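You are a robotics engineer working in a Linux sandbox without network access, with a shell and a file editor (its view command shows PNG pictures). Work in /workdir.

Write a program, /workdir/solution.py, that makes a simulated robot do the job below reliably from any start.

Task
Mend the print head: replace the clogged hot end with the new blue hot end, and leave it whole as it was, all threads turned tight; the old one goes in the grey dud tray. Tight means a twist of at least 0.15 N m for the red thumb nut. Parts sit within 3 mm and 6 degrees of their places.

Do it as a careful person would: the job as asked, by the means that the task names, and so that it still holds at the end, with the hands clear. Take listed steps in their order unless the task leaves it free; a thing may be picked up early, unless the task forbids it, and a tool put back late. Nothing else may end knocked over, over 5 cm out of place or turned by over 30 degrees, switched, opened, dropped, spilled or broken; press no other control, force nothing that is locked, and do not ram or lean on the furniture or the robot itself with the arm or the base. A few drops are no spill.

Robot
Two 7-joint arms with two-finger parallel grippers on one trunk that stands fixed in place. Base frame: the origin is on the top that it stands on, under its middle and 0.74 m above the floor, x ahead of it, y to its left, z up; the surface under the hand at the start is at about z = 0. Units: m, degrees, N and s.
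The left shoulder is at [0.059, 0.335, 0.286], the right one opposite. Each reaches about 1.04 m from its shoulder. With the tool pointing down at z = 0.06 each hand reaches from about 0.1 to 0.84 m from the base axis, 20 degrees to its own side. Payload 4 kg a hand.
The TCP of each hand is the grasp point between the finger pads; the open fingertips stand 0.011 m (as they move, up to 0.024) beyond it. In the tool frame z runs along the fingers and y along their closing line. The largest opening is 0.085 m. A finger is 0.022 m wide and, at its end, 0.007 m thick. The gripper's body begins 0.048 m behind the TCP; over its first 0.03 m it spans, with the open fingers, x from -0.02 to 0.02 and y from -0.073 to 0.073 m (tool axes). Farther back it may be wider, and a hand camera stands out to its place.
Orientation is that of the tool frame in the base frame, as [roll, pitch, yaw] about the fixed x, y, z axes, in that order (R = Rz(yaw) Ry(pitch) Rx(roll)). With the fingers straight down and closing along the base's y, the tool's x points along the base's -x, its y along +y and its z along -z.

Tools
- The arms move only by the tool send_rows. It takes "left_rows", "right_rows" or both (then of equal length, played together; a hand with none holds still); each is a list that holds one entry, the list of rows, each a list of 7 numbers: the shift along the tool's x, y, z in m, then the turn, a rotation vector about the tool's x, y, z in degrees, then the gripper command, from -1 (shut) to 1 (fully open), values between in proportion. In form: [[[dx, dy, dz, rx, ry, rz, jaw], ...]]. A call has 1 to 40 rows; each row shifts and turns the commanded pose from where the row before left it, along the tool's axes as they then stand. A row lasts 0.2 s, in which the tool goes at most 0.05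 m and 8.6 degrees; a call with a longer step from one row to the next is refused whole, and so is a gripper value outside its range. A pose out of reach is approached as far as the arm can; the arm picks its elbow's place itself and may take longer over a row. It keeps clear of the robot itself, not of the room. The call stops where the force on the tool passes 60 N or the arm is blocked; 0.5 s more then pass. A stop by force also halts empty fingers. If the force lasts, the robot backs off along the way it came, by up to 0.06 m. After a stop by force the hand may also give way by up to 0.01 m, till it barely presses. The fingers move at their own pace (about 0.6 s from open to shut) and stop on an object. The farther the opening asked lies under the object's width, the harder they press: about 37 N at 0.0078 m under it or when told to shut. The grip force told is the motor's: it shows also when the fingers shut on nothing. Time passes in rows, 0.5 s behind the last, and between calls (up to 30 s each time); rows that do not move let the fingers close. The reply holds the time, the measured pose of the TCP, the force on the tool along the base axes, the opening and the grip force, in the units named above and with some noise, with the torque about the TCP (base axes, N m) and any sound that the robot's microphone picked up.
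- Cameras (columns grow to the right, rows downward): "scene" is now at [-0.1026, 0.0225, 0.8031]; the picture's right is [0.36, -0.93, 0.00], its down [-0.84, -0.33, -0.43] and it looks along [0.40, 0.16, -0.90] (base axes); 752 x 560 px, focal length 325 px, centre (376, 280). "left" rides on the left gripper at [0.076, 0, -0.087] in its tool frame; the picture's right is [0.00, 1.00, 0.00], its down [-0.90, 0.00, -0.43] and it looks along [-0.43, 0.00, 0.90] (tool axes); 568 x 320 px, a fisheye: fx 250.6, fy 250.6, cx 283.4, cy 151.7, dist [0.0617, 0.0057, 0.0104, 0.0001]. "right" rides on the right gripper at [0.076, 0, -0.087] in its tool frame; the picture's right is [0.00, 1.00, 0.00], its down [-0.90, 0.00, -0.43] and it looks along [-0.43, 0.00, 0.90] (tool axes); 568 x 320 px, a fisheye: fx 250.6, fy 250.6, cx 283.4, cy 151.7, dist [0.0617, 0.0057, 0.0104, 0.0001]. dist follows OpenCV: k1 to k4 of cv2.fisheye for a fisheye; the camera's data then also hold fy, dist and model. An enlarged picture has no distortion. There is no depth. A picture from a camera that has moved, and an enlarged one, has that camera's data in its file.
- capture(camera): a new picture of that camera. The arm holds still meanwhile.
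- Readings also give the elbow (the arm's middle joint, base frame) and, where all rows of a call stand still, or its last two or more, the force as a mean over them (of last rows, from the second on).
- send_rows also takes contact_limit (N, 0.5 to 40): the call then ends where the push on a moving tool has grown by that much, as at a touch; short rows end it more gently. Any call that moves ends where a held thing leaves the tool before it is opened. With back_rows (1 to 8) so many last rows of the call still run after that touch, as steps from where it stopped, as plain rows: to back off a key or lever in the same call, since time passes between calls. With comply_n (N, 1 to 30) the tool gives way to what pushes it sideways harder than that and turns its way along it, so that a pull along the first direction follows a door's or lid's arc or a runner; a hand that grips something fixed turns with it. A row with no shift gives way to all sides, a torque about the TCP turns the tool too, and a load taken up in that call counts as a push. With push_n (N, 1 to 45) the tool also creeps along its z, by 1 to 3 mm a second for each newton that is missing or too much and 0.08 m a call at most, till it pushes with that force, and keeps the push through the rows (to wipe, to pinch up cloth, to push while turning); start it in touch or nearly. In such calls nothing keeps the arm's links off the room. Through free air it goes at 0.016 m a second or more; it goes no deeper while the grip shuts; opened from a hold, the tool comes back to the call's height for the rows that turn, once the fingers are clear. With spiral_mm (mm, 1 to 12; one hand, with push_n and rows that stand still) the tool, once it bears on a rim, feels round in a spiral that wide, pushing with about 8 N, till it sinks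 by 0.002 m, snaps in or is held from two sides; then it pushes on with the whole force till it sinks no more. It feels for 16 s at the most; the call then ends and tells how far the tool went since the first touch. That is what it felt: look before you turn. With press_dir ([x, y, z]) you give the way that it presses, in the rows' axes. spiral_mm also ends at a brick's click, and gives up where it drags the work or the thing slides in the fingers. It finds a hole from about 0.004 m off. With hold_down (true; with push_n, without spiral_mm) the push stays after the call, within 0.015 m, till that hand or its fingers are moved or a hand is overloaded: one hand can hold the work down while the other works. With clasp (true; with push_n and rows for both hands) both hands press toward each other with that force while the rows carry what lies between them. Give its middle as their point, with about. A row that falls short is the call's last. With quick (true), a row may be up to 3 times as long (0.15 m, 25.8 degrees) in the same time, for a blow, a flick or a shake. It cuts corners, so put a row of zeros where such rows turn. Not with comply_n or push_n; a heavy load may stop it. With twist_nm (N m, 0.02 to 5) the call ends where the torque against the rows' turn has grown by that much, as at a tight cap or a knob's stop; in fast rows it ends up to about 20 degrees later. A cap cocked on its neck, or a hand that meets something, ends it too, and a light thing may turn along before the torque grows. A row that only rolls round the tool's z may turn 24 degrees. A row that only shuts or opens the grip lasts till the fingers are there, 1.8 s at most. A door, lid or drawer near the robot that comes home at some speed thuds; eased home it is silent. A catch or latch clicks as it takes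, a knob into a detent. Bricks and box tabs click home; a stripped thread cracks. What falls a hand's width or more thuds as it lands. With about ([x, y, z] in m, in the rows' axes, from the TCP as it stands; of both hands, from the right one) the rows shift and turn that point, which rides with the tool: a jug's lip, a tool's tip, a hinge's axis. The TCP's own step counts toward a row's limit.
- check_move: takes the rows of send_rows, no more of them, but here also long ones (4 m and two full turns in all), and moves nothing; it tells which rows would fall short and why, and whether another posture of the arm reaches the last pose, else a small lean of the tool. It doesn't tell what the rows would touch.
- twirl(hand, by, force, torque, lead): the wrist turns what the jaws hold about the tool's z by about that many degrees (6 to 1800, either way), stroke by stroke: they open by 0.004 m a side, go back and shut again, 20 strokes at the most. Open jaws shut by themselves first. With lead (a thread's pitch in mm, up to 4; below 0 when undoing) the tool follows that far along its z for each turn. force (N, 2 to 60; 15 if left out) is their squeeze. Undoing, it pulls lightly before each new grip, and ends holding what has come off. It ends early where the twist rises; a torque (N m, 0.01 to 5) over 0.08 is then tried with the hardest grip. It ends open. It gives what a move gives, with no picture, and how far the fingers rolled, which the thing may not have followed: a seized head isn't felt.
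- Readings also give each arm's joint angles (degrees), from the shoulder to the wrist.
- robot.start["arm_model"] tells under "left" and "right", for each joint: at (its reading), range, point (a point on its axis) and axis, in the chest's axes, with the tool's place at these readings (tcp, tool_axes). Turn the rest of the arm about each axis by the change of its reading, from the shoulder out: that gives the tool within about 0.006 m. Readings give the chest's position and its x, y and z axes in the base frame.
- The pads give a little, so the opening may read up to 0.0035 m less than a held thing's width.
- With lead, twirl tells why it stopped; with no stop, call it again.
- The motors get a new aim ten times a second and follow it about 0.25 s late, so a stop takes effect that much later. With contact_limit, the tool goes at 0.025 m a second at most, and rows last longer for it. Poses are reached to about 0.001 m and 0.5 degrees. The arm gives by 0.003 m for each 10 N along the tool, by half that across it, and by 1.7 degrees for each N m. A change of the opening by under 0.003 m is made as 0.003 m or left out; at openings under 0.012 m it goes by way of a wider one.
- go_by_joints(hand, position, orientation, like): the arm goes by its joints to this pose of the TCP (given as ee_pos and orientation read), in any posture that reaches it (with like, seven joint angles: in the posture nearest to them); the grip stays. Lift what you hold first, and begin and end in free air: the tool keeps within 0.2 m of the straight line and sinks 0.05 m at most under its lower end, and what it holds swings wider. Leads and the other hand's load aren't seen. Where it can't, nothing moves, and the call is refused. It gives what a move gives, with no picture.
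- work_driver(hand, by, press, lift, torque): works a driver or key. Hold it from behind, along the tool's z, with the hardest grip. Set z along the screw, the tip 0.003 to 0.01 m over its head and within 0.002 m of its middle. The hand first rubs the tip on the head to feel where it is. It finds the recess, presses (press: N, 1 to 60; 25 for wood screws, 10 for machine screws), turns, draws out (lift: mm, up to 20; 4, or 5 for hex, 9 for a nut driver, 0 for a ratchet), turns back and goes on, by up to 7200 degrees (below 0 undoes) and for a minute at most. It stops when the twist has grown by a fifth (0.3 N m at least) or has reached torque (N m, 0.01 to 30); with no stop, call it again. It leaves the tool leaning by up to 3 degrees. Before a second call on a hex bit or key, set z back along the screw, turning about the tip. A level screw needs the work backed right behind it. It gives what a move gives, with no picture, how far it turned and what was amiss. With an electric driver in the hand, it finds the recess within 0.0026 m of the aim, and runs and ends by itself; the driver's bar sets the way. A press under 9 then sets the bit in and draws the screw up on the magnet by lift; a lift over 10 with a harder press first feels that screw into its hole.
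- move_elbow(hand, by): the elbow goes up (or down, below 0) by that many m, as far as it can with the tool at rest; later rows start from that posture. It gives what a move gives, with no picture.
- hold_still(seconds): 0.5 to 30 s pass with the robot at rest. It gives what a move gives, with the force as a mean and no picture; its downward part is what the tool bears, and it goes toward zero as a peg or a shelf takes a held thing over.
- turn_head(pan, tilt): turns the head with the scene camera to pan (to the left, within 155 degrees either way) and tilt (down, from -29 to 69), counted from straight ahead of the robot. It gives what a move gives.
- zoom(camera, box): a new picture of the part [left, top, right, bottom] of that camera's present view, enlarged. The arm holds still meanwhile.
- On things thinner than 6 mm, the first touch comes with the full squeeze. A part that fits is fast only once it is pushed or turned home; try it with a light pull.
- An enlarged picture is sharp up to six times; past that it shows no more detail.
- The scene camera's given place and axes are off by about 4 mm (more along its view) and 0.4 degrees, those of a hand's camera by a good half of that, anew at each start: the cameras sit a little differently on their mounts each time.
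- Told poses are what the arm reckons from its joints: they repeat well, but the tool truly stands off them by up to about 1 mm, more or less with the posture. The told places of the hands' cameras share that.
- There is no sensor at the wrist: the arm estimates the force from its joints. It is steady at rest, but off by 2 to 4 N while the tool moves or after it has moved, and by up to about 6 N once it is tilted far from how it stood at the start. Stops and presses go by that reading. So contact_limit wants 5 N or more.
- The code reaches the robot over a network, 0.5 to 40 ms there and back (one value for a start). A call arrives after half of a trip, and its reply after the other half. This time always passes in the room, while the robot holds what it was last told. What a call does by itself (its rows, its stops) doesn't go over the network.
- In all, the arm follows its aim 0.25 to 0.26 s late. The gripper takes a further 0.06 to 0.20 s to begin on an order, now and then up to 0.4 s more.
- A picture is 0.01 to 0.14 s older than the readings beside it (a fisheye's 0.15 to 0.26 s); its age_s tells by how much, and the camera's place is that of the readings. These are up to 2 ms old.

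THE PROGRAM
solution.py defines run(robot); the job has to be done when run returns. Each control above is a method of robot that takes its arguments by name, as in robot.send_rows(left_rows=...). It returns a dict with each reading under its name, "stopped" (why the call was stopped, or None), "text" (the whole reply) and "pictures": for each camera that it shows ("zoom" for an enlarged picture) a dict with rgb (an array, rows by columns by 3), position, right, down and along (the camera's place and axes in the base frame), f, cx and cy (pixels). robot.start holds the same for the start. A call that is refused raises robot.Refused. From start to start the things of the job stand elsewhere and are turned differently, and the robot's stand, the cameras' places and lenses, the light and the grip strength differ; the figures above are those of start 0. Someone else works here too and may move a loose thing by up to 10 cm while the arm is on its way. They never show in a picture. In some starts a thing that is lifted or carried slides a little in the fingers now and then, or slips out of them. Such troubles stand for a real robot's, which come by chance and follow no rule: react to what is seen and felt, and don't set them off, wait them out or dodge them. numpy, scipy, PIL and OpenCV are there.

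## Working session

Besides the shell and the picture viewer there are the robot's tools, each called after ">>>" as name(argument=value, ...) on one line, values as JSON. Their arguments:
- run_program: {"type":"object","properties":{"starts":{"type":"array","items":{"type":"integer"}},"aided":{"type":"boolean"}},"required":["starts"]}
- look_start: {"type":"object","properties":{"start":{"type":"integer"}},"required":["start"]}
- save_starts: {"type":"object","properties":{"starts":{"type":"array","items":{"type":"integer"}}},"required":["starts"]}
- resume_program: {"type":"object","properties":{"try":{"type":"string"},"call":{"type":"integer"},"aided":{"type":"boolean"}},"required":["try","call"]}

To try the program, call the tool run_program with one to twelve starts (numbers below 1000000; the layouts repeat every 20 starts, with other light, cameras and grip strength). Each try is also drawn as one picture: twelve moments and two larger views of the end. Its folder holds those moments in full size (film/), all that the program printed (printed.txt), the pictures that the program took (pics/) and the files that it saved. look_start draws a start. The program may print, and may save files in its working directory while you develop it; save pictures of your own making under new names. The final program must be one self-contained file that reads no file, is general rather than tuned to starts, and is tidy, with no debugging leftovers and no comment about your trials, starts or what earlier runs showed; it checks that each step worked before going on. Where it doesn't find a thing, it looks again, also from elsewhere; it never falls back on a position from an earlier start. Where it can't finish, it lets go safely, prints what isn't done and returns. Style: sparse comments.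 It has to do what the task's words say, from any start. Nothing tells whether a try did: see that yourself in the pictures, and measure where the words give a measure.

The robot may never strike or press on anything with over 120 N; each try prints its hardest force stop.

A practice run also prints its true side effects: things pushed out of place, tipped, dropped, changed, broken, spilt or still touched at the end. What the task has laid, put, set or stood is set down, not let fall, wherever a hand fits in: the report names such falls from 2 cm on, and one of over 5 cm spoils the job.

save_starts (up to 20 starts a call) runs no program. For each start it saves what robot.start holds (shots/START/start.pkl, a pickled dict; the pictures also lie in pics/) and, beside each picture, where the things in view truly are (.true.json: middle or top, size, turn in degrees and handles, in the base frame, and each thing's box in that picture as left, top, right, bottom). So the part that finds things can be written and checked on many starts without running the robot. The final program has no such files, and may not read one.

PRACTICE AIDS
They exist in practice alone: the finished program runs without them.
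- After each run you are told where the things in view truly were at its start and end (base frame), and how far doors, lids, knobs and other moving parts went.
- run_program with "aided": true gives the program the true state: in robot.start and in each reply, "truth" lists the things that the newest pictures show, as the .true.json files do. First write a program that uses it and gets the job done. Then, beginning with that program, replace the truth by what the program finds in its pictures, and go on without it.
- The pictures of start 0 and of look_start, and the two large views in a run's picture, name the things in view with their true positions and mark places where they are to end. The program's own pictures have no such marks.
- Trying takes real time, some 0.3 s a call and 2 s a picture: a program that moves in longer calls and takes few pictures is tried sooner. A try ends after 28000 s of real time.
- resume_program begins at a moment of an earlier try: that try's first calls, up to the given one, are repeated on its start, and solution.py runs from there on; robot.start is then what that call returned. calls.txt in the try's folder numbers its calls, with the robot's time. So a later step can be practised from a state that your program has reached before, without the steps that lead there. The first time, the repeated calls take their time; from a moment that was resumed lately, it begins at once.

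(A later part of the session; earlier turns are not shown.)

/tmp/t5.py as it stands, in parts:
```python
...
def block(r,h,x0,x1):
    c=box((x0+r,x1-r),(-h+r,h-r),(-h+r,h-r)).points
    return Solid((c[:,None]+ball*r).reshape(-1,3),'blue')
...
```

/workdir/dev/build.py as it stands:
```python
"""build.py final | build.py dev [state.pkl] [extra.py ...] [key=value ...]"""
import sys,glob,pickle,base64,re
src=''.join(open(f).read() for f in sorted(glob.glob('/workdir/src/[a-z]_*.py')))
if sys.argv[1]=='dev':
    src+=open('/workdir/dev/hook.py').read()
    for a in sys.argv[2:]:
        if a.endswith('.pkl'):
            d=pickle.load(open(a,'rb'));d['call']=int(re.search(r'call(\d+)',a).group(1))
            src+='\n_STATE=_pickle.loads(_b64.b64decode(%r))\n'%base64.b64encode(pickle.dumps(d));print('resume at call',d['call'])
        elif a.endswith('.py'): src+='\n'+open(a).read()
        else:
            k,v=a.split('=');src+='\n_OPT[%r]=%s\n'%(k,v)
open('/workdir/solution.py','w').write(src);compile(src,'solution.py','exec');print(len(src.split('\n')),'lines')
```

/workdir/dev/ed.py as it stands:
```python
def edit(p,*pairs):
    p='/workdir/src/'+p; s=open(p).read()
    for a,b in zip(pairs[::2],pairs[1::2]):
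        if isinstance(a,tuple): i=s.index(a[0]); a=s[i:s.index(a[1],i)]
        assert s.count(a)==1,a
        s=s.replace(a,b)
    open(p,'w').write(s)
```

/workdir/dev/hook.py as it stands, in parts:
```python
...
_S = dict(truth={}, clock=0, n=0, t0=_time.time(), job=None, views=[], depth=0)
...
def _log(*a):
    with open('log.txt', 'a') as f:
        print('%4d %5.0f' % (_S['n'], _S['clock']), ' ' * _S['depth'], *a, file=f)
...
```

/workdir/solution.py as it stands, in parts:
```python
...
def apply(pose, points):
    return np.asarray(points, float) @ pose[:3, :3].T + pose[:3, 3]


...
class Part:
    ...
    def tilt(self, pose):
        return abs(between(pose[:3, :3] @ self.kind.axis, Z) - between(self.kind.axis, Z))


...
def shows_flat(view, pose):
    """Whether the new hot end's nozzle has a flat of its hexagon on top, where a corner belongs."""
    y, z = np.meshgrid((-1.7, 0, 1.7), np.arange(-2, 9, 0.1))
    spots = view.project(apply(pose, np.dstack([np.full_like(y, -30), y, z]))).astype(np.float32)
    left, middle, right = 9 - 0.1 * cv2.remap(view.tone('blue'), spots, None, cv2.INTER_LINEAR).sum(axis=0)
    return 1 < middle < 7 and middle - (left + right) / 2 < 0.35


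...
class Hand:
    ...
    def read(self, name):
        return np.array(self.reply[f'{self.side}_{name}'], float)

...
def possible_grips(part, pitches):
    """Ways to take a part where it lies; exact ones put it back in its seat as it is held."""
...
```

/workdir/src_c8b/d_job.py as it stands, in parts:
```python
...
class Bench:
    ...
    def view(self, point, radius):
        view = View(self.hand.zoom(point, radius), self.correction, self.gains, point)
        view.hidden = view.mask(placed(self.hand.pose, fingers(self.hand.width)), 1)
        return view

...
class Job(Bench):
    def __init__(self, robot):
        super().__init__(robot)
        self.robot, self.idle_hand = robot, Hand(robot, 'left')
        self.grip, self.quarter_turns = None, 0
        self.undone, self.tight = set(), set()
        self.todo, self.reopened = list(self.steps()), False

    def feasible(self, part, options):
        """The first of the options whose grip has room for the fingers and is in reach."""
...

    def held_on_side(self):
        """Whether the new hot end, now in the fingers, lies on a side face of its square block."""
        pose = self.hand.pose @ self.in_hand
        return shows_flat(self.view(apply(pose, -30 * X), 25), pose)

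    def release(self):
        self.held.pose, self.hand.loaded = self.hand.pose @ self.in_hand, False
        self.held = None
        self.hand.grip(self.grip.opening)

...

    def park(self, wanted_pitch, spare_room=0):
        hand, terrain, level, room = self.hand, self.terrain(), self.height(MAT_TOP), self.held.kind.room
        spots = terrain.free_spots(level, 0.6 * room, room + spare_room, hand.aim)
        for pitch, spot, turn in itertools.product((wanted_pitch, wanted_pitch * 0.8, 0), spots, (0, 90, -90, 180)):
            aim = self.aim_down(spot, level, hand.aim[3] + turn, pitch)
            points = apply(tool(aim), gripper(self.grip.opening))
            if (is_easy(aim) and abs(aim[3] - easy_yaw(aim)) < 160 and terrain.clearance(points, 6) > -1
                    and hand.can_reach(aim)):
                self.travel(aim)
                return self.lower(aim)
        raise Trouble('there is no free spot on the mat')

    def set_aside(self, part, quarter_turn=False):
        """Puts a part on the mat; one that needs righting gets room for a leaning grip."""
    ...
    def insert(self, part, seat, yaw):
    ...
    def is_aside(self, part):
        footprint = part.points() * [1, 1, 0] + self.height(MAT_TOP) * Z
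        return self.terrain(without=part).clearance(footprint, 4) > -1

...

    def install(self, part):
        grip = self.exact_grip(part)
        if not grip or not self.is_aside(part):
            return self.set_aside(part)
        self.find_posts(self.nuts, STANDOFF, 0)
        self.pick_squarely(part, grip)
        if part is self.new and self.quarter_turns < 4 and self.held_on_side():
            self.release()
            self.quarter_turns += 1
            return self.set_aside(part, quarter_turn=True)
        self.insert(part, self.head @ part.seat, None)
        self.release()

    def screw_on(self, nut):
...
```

View /workdir/v/a.png

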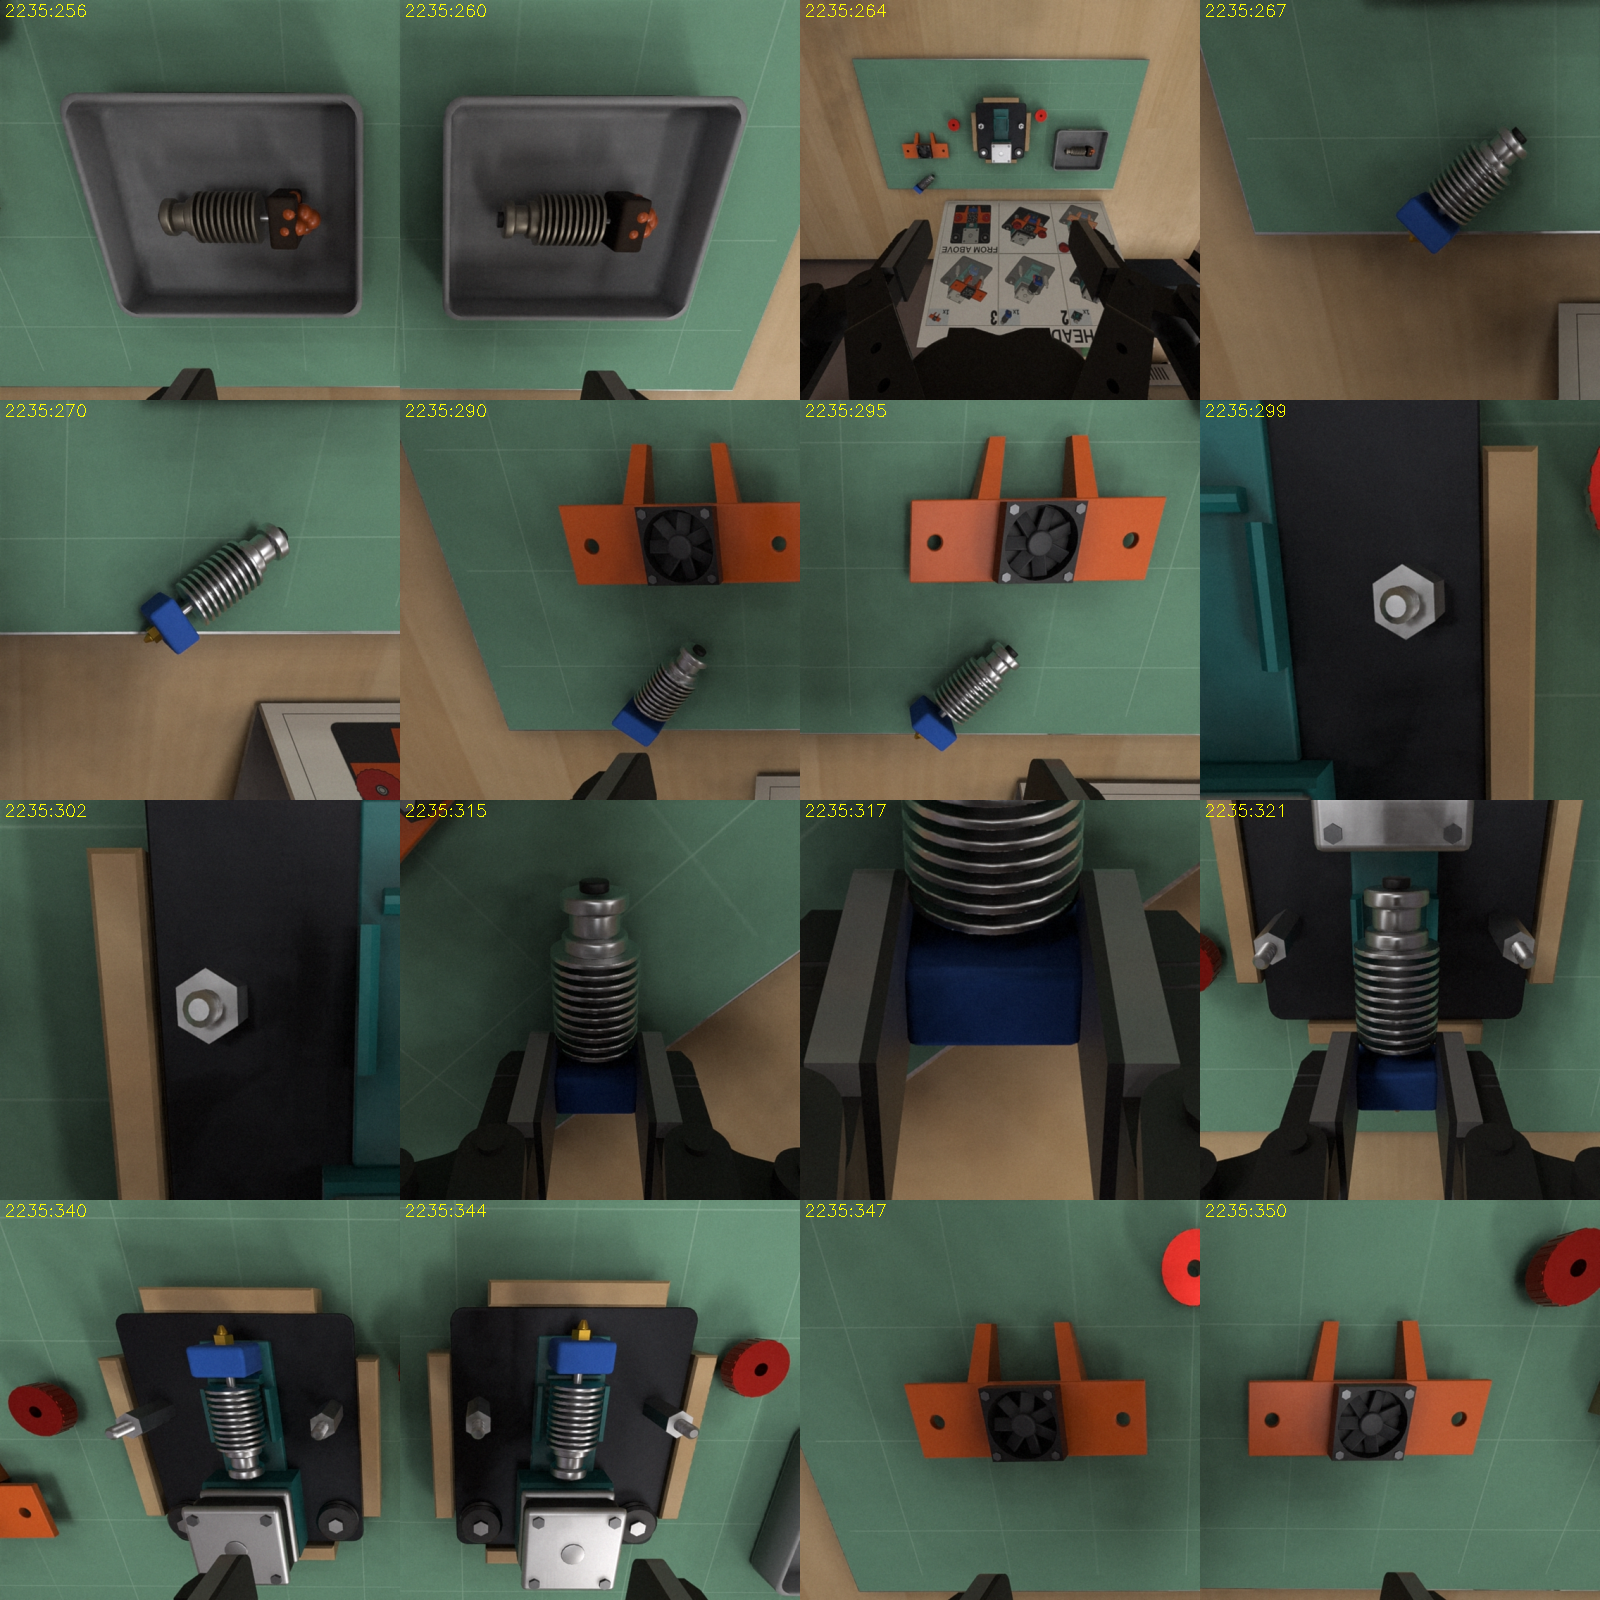

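```bash
cd /workdir
sed -n '/^    def cells/,$p' src/c_hand.py; sed -n '/^class Part/,/^def /p' src/a_model.py
```

```text
    def cells(self, points):
        last = np.array(self.heights.shape) - 1
        return tuple(np.clip(np.round(points[:, :2] - self.CORNER).astype(int)[:, ::-1], 0, last).T)

    def clearance(self, points, margin):
        """The least height of the points above everything within the margin round them."""
        return (points[:, 2] - self.grown(margin)[self.cells(points)]).min()

    def free_spots(self, level, least, room, near):
        """Spots on the surface at this level, in easy reach and with that much room if it can be had."""
        space = cv2.distanceTransform((abs(self.heights - level) < 0.5).astype(np.uint8), cv2.DIST_L2, 5)
        v, u = np.nonzero(space[::5, ::5] > least)
        spots = 5 * np.column_stack([u, v]) + self.CORNER
        cost = norm(spots - near[:2]) + 30 * np.maximum(room - space[5 * v, 5 * u], 0)
        cost += 30 * np.maximum(NEAREST + 10 - norm(spots - SHOULDER[:2]), 0) + 3 * np.maximum(230 - spots[:, 0], 0)
        chosen = []
        while len(chosen) < 8 and len(spots):
            chosen.append(spots[cost.argmin()])
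            keep = norm(spots - chosen[-1]) > 50
            spots, cost = spots[keep], cost[keep]
        return chosen


Grip = namedtuple('Grip', 'aim axes width opening cost exact')


def closing_lines(part, site):
    """The hand's yaws and rolls for closing on a site, and how far from square each is."""
    axis = part.pose[:3, :3] @ part.kind.axis
    if site.across is None and abs(axis[2]) > 0.95:
        return [(yaw, 0, 0) for yaw in range(0, 360, 15)]
    across = np.cross(Z, axis) if site.across is None else part.pose[:3, :3] @ site.across
    lines = [line / norm(line) for line in (across, -across) if abs(line[2]) < 0.83]
    return [(heading(line) - 90 + skew, 90 - between(line, Z), abs(skew))
            for line in lines for skew in (0, 22, -22, 45, -45)]


def possible_grips(part, pitches):
    """Ways to take a part where it lies; exact ones put it back in its seat as it is held."""
    axis = part.pose[:3, :3] @ part.kind.axis
    for rank, site in enumerate(part.kind.sites):
        point = apply(part.pose, site.point)
        for (yaw, roll, skew), pitch in itertools.product(closing_lines(part, site), pitches):
            axes = facing(yaw, pitch, roll)[:3, :3]
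            twist = abs(wrap(yaw - easy_yaw(point)))
            base = 4 * rank + 2 * skew + 0.15 * np.hypot(pitch, roll) + 0.005 * twist + 0.3 * max(twist - 155, 0)
            base += 3 * (axes[:, 0] @ axis > 0.7)
            for aside, short, gap in itertools.product((0, 3, -3, 7, -7), (0, 1), (8, 4.5, 13)):
                aim = aim_at(point - axes @ [aside, 0, fingertip(site.width) - site.bite + short], yaw, pitch, roll)
                failures = sum(norm(bad[:3] - aim[:3]) < 8 and norm(bad[3:] - aim[3:]) < 20 for bad in part.bad_grips)
                cost = base + abs(aside) + short + abs(gap - 8) + 40 * failures
                opening = min(round(site.width + 2 * gap), 85)
                yield Grip(aim, axes, site.width, opening, cost, rank == skew == pitch == round(roll) == aside == 0)
class Part:
    def __init__(self, name, kind, seat):
        self.name, self.kind, self.seat = name, kind, frame(seat)
        self.skin = skin(kind.shape, 3)
        self.pose = self.last_seen = None
        self.bad_grips = []

    def solids(self):
        return [] if self.pose is None else placed(self.pose, self.kind.shape)

    def points(self):
        return self.skin[:0] if self.pose is None else apply(self.pose, self.skin)

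    def tilt(self, pose):
        return abs(between(pose[:3, :3] @ self.kind.axis, Z) - between(self.kind.axis, Z))


def fingertip(width):
```

```bash
cd /workdir && python - <<'E'
exec(open('dev/ed.py').read())
edit('d_job.py',
"""        self.grip, self.quarter_turns = None, 0
""", """        self.grip, self.turnings = None, 0
""",
"""    def held_on_side(self):
        \"\"\"Whether the new hot end, now in the fingers, lies on a side face of its square block.\"\"\"
        pose = self.hand.pose @ self.in_hand
        return shows_flat(self.view(apply(pose, -30 * X), 25), pose)

""", "",
"""    def park(self, wanted_pitch, spare_room=0):
""", """    def park(self, wanted_pitch, spare_room=0, turns=(0, 90, -90, 180)):
""",
"""spots, (0, 90, -90, 180)):
""", """spots, turns):
""",
"""    def install(self, part):
""", """    def check_roll(self):
        \"\"\"Sets the held new hot end down turned if its nozzle is out of sight or shows that it lies on its side.\"\"\"
        pose = self.hand.pose @ self.in_hand
        if self.in_hand[0, 0] > 0:
            self.turnings += 1
            self.park(0, 45, (90, -90))
        elif shows_flat(self.view(apply(pose, -30 * X), 25), pose):
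            self.turnings += 1
            self.release()
            self.set_aside(self.new, quarter_turn=True)

    def install(self, part):
""",
"""        if part is self.new and self.quarter_turns < 4 and self.held_on_side():
            self.release()
            self.quarter_turns += 1
            return self.set_aside(part, quarter_turn=True)
        self.insert(part, self.head @ part.seat, None)
        self.release()
""", """        if part is self.new and self.turnings < 6:
            self.check_roll()
        if self.held:
            self.insert(part, self.head @ part.seat, None)
            self.release()
""")
E
sed -i "s/^_wrap(Job, 'held_on_side'.*/_wrap(Job, 'check_roll', lambda s, r: 'turnings %d held %s' % (s.turnings, bool(s.held)), True)/" dev/hook.py
cat > dev/reverse.py <<'E'
_eg = Job.exact_grip
def _egf(s, part):
    if part is s.new and not _S.get('reversed'):
        grips = [(g,) for g in sorted(possible_grips(part, (0,)), key=lambda g: g.cost) if g.exact and g.cost < 35 and g.axes[:, 0] @ part.pose[:3, 0] > 0]
        found = s.feasible(part, grips) if part.tilt(part.pose) < 0.1 else None
        if found and s.is_aside(part):
            _S['reversed'] = True; _log('FORCED REVERSED'); return found[0]
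    return _eg(s, part)
Job.exact_grip = _egf
E
python dev/build.py final && cp solution.py final_v6.py && diff final_v5.py final_v6.py | head -70; python dev/build.py dev dev/reverse.py last=7
```

```text
1380 lines
1003c1003
<         self.grip, self.quarter_turns = None, 0
---
>         self.grip, self.turnings = None, 0
1076,1080d1075
<     def held_on_side(self):
<         """Whether the new hot end, now in the fingers, lies on a side face of its square block."""
<         pose = self.hand.pose @ self.in_hand
<         return shows_flat(self.view(apply(pose, -30 * X), 25), pose)
< 
1110c1105
<     def park(self, wanted_pitch, spare_room=0):
---
>     def park(self, wanted_pitch, spare_room=0, turns=(0, 90, -90, 180)):
1113c1108
<         for pitch, spot, turn in itertools.product((wanted_pitch, wanted_pitch * 0.8, 0), spots, (0, 90, -90, 180)):
---
>         for pitch, spot, turn in itertools.product((wanted_pitch, wanted_pitch * 0.8, 0), spots, turns):
1266a1262,1272
>     def check_roll(self):
>         """Sets the held new hot end down turned if its nozzle is out of sight or shows that it lies on its side."""
>         pose = self.hand.pose @ self.in_hand
>         if self.in_hand[0, 0] > 0:
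>             self.turnings += 1
>             self.park(0, 45, (90, -90))
>         elif shows_flat(self.view(apply(pose, -30 * X), 25), pose):
>             self.turnings += 1
>             self.release()
>             self.set_aside(self.new, quarter_turn=True)
> 
1273c1279,1282
<         if part is self.new and self.quarter_turns < 4 and self.held_on_side():
---
>         if part is self.new and self.turnings < 6:
>             self.check_roll()
>         if self.held:
>             self.insert(part, self.head @ part.seat, None)
1275,1278d1283
<             self.quarter_turns += 1
<             return self.set_aside(part, quarter_turn=True)
<         self.insert(part, self.head @ part.seat, None)
<         self.release()
1524 lines
```

>>> run_program(starts=[2235,2367,2356,2309], aided=true)

```text
start 2235: the program ran to its end; ended at 634 s after 356 calls; force stops 0; side effects: none; picture: runs/056_start2235/film.png
truly, at the start (base frame, m): new blue hot end middle [0.468, -0.258, 0.021], turned 40.0 degrees; orange fan shroud middle [0.319, -0.07, 0.054], turned -90.0 degrees; red thumb nut middle [0.33, -0.03, 0.065], turned -90.0 degrees; red thumb nut middle [0.33, -0.11, 0.065], turned -90.0 degrees; clogged hot end middle [0.326, -0.07, 0.041], turned -90.0 degrees; dud tray top [0.385, 0.105, 0.014], turned -90.0 degrees; print head leaflet middle [0.622, -0.008, 0.133], turned -90.0 degrees; print head carriage middle [0.346, -0.07, 0.044], turned -90.0 degrees; grey dud tray middle [0.385, 0.105, 0.023], turned -90.0 degrees; print head board middle [0.35, -0.07, 0.015], turned -90.0 degrees
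truly, at the end (base frame, m): new blue hot end middle [0.327, -0.071, 0.041], turned -90.0 degrees; orange fan shroud middle [0.296, -0.263, 0.023], turned -88.0 degrees; red thumb nut middle [0.306, 0.03, 0.019], turned 135.0 degrees; red thumb nut middle [0.33, -0.17, 0.019], turned 175.0 degrees; clogged hot end middle [0.387, 0.106, 0.025], turned -180.0 degrees; dud tray top [0.385, 0.105, 0.014], turned -90.0 degrees; print head carriage middle [0.346, -0.07, 0.044], turned -90.0 degrees; print head board middle [0.35, -0.07, 0.015], turned -90.0 degrees; grey dud tray middle [0.385, 0.105, 0.023], turned -90.0 degrees; print head leaflet middle [0.622, -0.008, 0.133], turned -90.0 degrees
Not done: fit the fan shroud; screw the left nut tight; screw the right nut tight; check the dud tray

start 2367: the program ran to its end; ended at 676 s after 385 calls; force stops 0; side effects: none; picture: runs/056_start2367/film.png
truly, at the start (base frame, m): new blue hot end middle [0.504, -0.19, 0.011], turned -72.0 degrees; orange fan shroud middle [0.319, -0.02, 0.054], turned -90.0 degrees; red thumb nut middle [0.33, 0.02, 0.065], turned -90.0 degrees; red thumb nut middle [0.33, -0.06, 0.065], turned -90.0 degrees; clogged hot end middle [0.326, -0.02, 0.041], turned -90.0 degrees; dud tray top [0.385, 0.155, 0.014], turned -90.0 degrees; grey dud tray middle [0.385, 0.155, 0.023], turned -90.0 degrees; print head leaflet middle [0.617, 0.004, 0.133], turned -90.0 degrees; print head carriage middle [0.346, -0.02, 0.044], turned -90.0 degrees; print head board middle [0.35, -0.02, 0.015], turned -90.0 degrees
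truly, at the end (base frame, m): new blue hot end middle [0.327, -0.02, 0.041], turned -90.0 degrees; orange fan shroud middle [0.405, -0.15, 0.023], turned -90.0 degrees; red thumb nut middle [0.305, 0.081, 0.019], turned 140.0 degrees; red thumb nut middle [0.33, -0.119, 0.019], turned 127.0 degrees; clogged hot end middle [0.388, 0.153, 0.025], turned 180.0 degrees; dud tray top [0.385, 0.155, 0.014], turned -90.0 degrees; print head carriage middle [0.346, -0.02, 0.044], turned -90.0 degrees; print head board middle [0.35, -0.02, 0.015], turned -90.0 degrees; grey dud tray middle [0.385, 0.155, 0.023], turned -90.0 degrees; print head leaflet middle [0.617, 0.004, 0.133], turned -90.0 degrees
Not done: fit the fan shroud; screw the left nut tight; screw the right nut tight; check the dud tray

start 2356: the program ran to its end; ended at 578 s after 323 calls; force stops 0; side effects: none; picture: runs/056_start2356/film.png
truly, at the start (base frame, m): new blue hot end middle [0.383, -0.051, 0.021], turned -77.0 degrees; orange fan shroud middle [0.319, 0.08, 0.054], turned -90.0 degrees; red thumb nut middle [0.33, 0.12, 0.065], turned -90.0 degrees; red thumb nut middle [0.33, 0.04, 0.065], turned -90.0 degrees; clogged hot end middle [0.326, 0.08, 0.041], turned -90.0 degrees; dud tray top [0.385, 0.255, 0.014], turned -90.0 degrees; print head carriage middle [0.346, 0.08, 0.044], turned -90.0 degrees; print head board middle [0.35, 0.08, 0.015], turned -90.0 degrees; grey dud tray middle [0.385, 0.255, 0.023], turned -90.0 degrees; print head leaflet middle [0.616, 0.161, 0.133], turned -92.0 degrees
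truly, at the end (base frame, m): new blue hot end middle [0.326, 0.081, 0.041], turned -90.0 degrees; orange fan shroud middle [0.285, -0.085, 0.023], turned -90.0 degrees; red thumb nut middle [0.3, 0.179, 0.019], turned 51.0 degrees; red thumb nut middle [0.27, -0.006, 0.019], turned 129.0 degrees; clogged hot end middle [0.385, 0.256, 0.025], turned 180.0 degrees; dud tray top [0.385, 0.255, 0.014], turned -90.0 degrees; print head carriage middle [0.346, 0.08, 0.044], turned -90.0 degrees; print head board middle [0.35, 0.08, 0.015], turned -90.0 degrees; grey dud tray middle [0.385, 0.255, 0.023], turned -90.0 degrees; print head leaflet middle [0.616, 0.161, 0.133], turned -92.0 degrees
Not done: fit the fan shroud; screw the left nut tight; screw the right nut tight; check the dud tray

start 2309: the program ran to its end; ended at 641 s after 331 calls; force stops 0; side effects: none; picture: runs/056_start2309/film.png
truly, at the start (base frame, m): new blue hot end middle [0.387, -0.317, 0.021], turned 95.0 degrees; orange fan shroud middle [0.319, -0.12, 0.054], turned -90.0 degrees; red thumb nut middle [0.33, -0.08, 0.065], turned -90.0 degrees; red thumb nut middle [0.33, -0.16, 0.065], turned -90.0 degrees; clogged hot end middle [0.326, -0.12, 0.041], turned -90.0 degrees; dud tray top [0.385, 0.055, 0.014], turned -90.0 degrees; grey dud tray middle [0.385, 0.055, 0.023], turned -90.0 degrees; print head carriage middle [0.346, -0.12, 0.044], turned -90.0 degrees; print head leaflet middle [0.621, -0.157, 0.133], turned -89.0 degrees; print head board middle [0.35, -0.12, 0.015], turned -90.0 degrees
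truly, at the end (base frame, m): new blue hot end middle [0.326, -0.12, 0.041], turned -89.0 degrees; orange fan shroud middle [0.426, -0.235, 0.023], turned -90.0 degrees; red thumb nut middle [0.305, -0.02, 0.019], turned 172.0 degrees; red thumb nut middle [0.331, -0.22, 0.019], turned -168.0 degrees; clogged hot end middle [0.386, 0.054, 0.025], turned 180.0 degrees; dud tray top [0.385, 0.055, 0.014], turned -90.0 degrees; print head carriage middle [0.346, -0.12, 0.044], turned -89.0 degrees; print head board middle [0.35, -0.12, 0.015], turned -90.0 degrees; grey dud tray middle [0.385, 0.055, 0.023], turned -90.0 degrees; print head leaflet middle [0.621, -0.157, 0.133], turned -89.0 degrees
Not done: fit the fan shroud; screw the left nut tight; screw the right nut tight; check the dud tray
```

```bash
cd /workdir && cp final_v6.py solution.py && for r in runs/056_*; do echo $r; sed -n '/#### step 7/,$p' $r/log.txt | grep "FORCED\|check_roll\|=locate\|!!\|=insert\|=lower\|Trace\|Error" | sed 's/  */ /g' | cut -c1-140; done
```

```text
runs/056_start2235
 258 495 =locate new hot end 465.9 -255.5 21.7 ypr 130.3 0.0 0.0 err [ 0.8 -1. 0.7] Tyaw 130.0 Ttilt 0 cpu 3
 273 524 =lower [-0.2 0.2 0.1] at [ 448.2 -163.9 42.9 -229.6 15. 0. ] j[ 56. 41. 32. 115. -12. 27. -70.] 
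 283 543 =locate new hot end 438.7 -152.9 21.7 ypr 130.2 0.0 0.0 err [ 0.6 -1.3 0.7] Tyaw 130.0 Ttilt 0 
 283 543 FORCED REVERSED
 303 571 =lower [ 1.1 -0.4 -0.2] at [288.1 116.3 43.4 40.2 0. 0. ] j[ 46. 48. -28. 94. 29. 46. 134.] 
 303 571 =check_roll turnings 1 held False 
 311 580 =locate new hot end 274.3 103.3 21.7 ypr -139.8 0.0 0.0 err [0.7 0.3 0.7] Tyaw -140.0 Ttilt 0 cpu 3
 332 604 =check_roll turnings 1 held True 
 346 622 =insert dz -0.06 
 354 630 =locate new hot end 330.7 -71.4 41.7 ypr 0.0 0.0 0.0 err [-0.8 -0.4 0.7] Tyaw 0.0 Ttilt 0 
runs/056_start2309
 250 512 =locate new hot end 382.7 -317.1 21.5 ypr -174.7 0.0 0.0 err [0.2 0.4 0.5] Tyaw -175.0 Ttilt 0 cpu 9
 250 512 FORCED REVERSED
 272 553 =lower [-0.3 0.8 -0.2] at [ 319.1 -304.7 43.1 -264.6 0. 0. ] j[ 36. 32. 42. 141. -58. 25. -29.] 
 272 553 =check_roll turnings 1 held False 
 282 578 =locate new hot end 321.1 -323.8 21.5 ypr -84.4 0.0 0.0 err [-0.4 0.7 0.5] Tyaw -85.0 Ttilt 0 
 306 612 =check_roll turnings 1 held True 
 321 630 =insert dz 0.00 
 329 637 =locate new hot end 329.5 -119.9 41.5 ypr 1.4 0.0 0.0 err [-1. -0. 0.5] Tyaw 1.0 Ttilt 0 
runs/056_start2356
 245 467 =locate new hot end 386.9 -49.1 22.0 ypr 13.3 0.0 0.0 err [-0.5 0.9 1. ] Tyaw 13.0 Ttilt 0 cpu 3
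 245 467 FORCED REVERSED
 272 508 =lower [-0.1 -0. 0.1] at [403.5 -86.1 44.1 -76.6 0. 0. ] j[ 33. 37. -4. 111. 4. 32. 65.] 
 272 508 =check_roll turnings 1 held False 
 280 517 =locate new hot end 398.2 -65.9 22.0 ypr 103.7 0.0 0.0 err [ 0.3 -0.3 1. ] Tyaw 104.0 Ttilt 0 
 300 544 =check_roll turnings 1 held True 
 312 565 =insert dz 0.01 
 321 574 =locate new hot end 329.7 82.1 42.0 ypr 0.7 0.0 0.0 err [-0.8 1.1 1. ] Tyaw 0.0 Ttilt 0 
runs/056_start2367
 238 473 =locate new hot end 504.0 -187.2 12.3 ypr 95.3 0.0 0.0 err [ 0.4 -1.7 1.3] Tyaw 18.0 Ttilt 90 cpu 3
 255 504 =lower [-0.2 -0.2 1.2] at [ 436.1 -254.5 40.2 -174.4 0. 0. ] j[ 31. 37. 28. 119. -32. 32. 26.] 
 264 516 =locate new hot end 424.9 -252.0 21.4 ypr 93.3 0.0 0.0 err [ 0.2 -0.5 0.4] Tyaw 97.0 Ttilt 90 
 264 516 FORCED REVERSED
 289 549 =lower [-0.2 -0.3 -0.3] at [ 314.4 -219.5 43. 2.9 0. 0. ] j[ 12. 29. -14. 137. 27. 16. 132.] 
 289 549 =check_roll turnings 1 held False 
 297 557 =locate new hot end 295.4 -220.7 21.4 ypr -177.2 0.0 0.0 err [0.9 0.5 0.4] Tyaw 94.0 Ttilt 90 
 339 610 =lower [-0.6 0.8 -0.5] at [ 300.3 -232.9 30.7 -87.3 55. 0. ] j[-63. 69. -42. 133. -11. 22. 135.] 
 339 610 =check_roll turnings 2 held False 
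 348 626 =locate new hot end 295.6 -220.1 21.4 ypr -179.2 0.0 0.0 err [ 1.1 -0.1 0.4] Tyaw -179.0 Ttilt 0 
 365 648 =check_roll turnings 2 held True 
 375 665 =insert dz 0.17 
 383 672 =locate new hot end 330.2 -19.9 41.4 ypr 0.2 0.0 0.0 err [-1.3 0.1 0.4] Tyaw 0.0 Ttilt 0 
```

```bash
cd /workdir && python dev/build.py final && cmp solution.py final_v6.py && echo same && cp -r src src_c8c
```

```text
1380 lines
same
```

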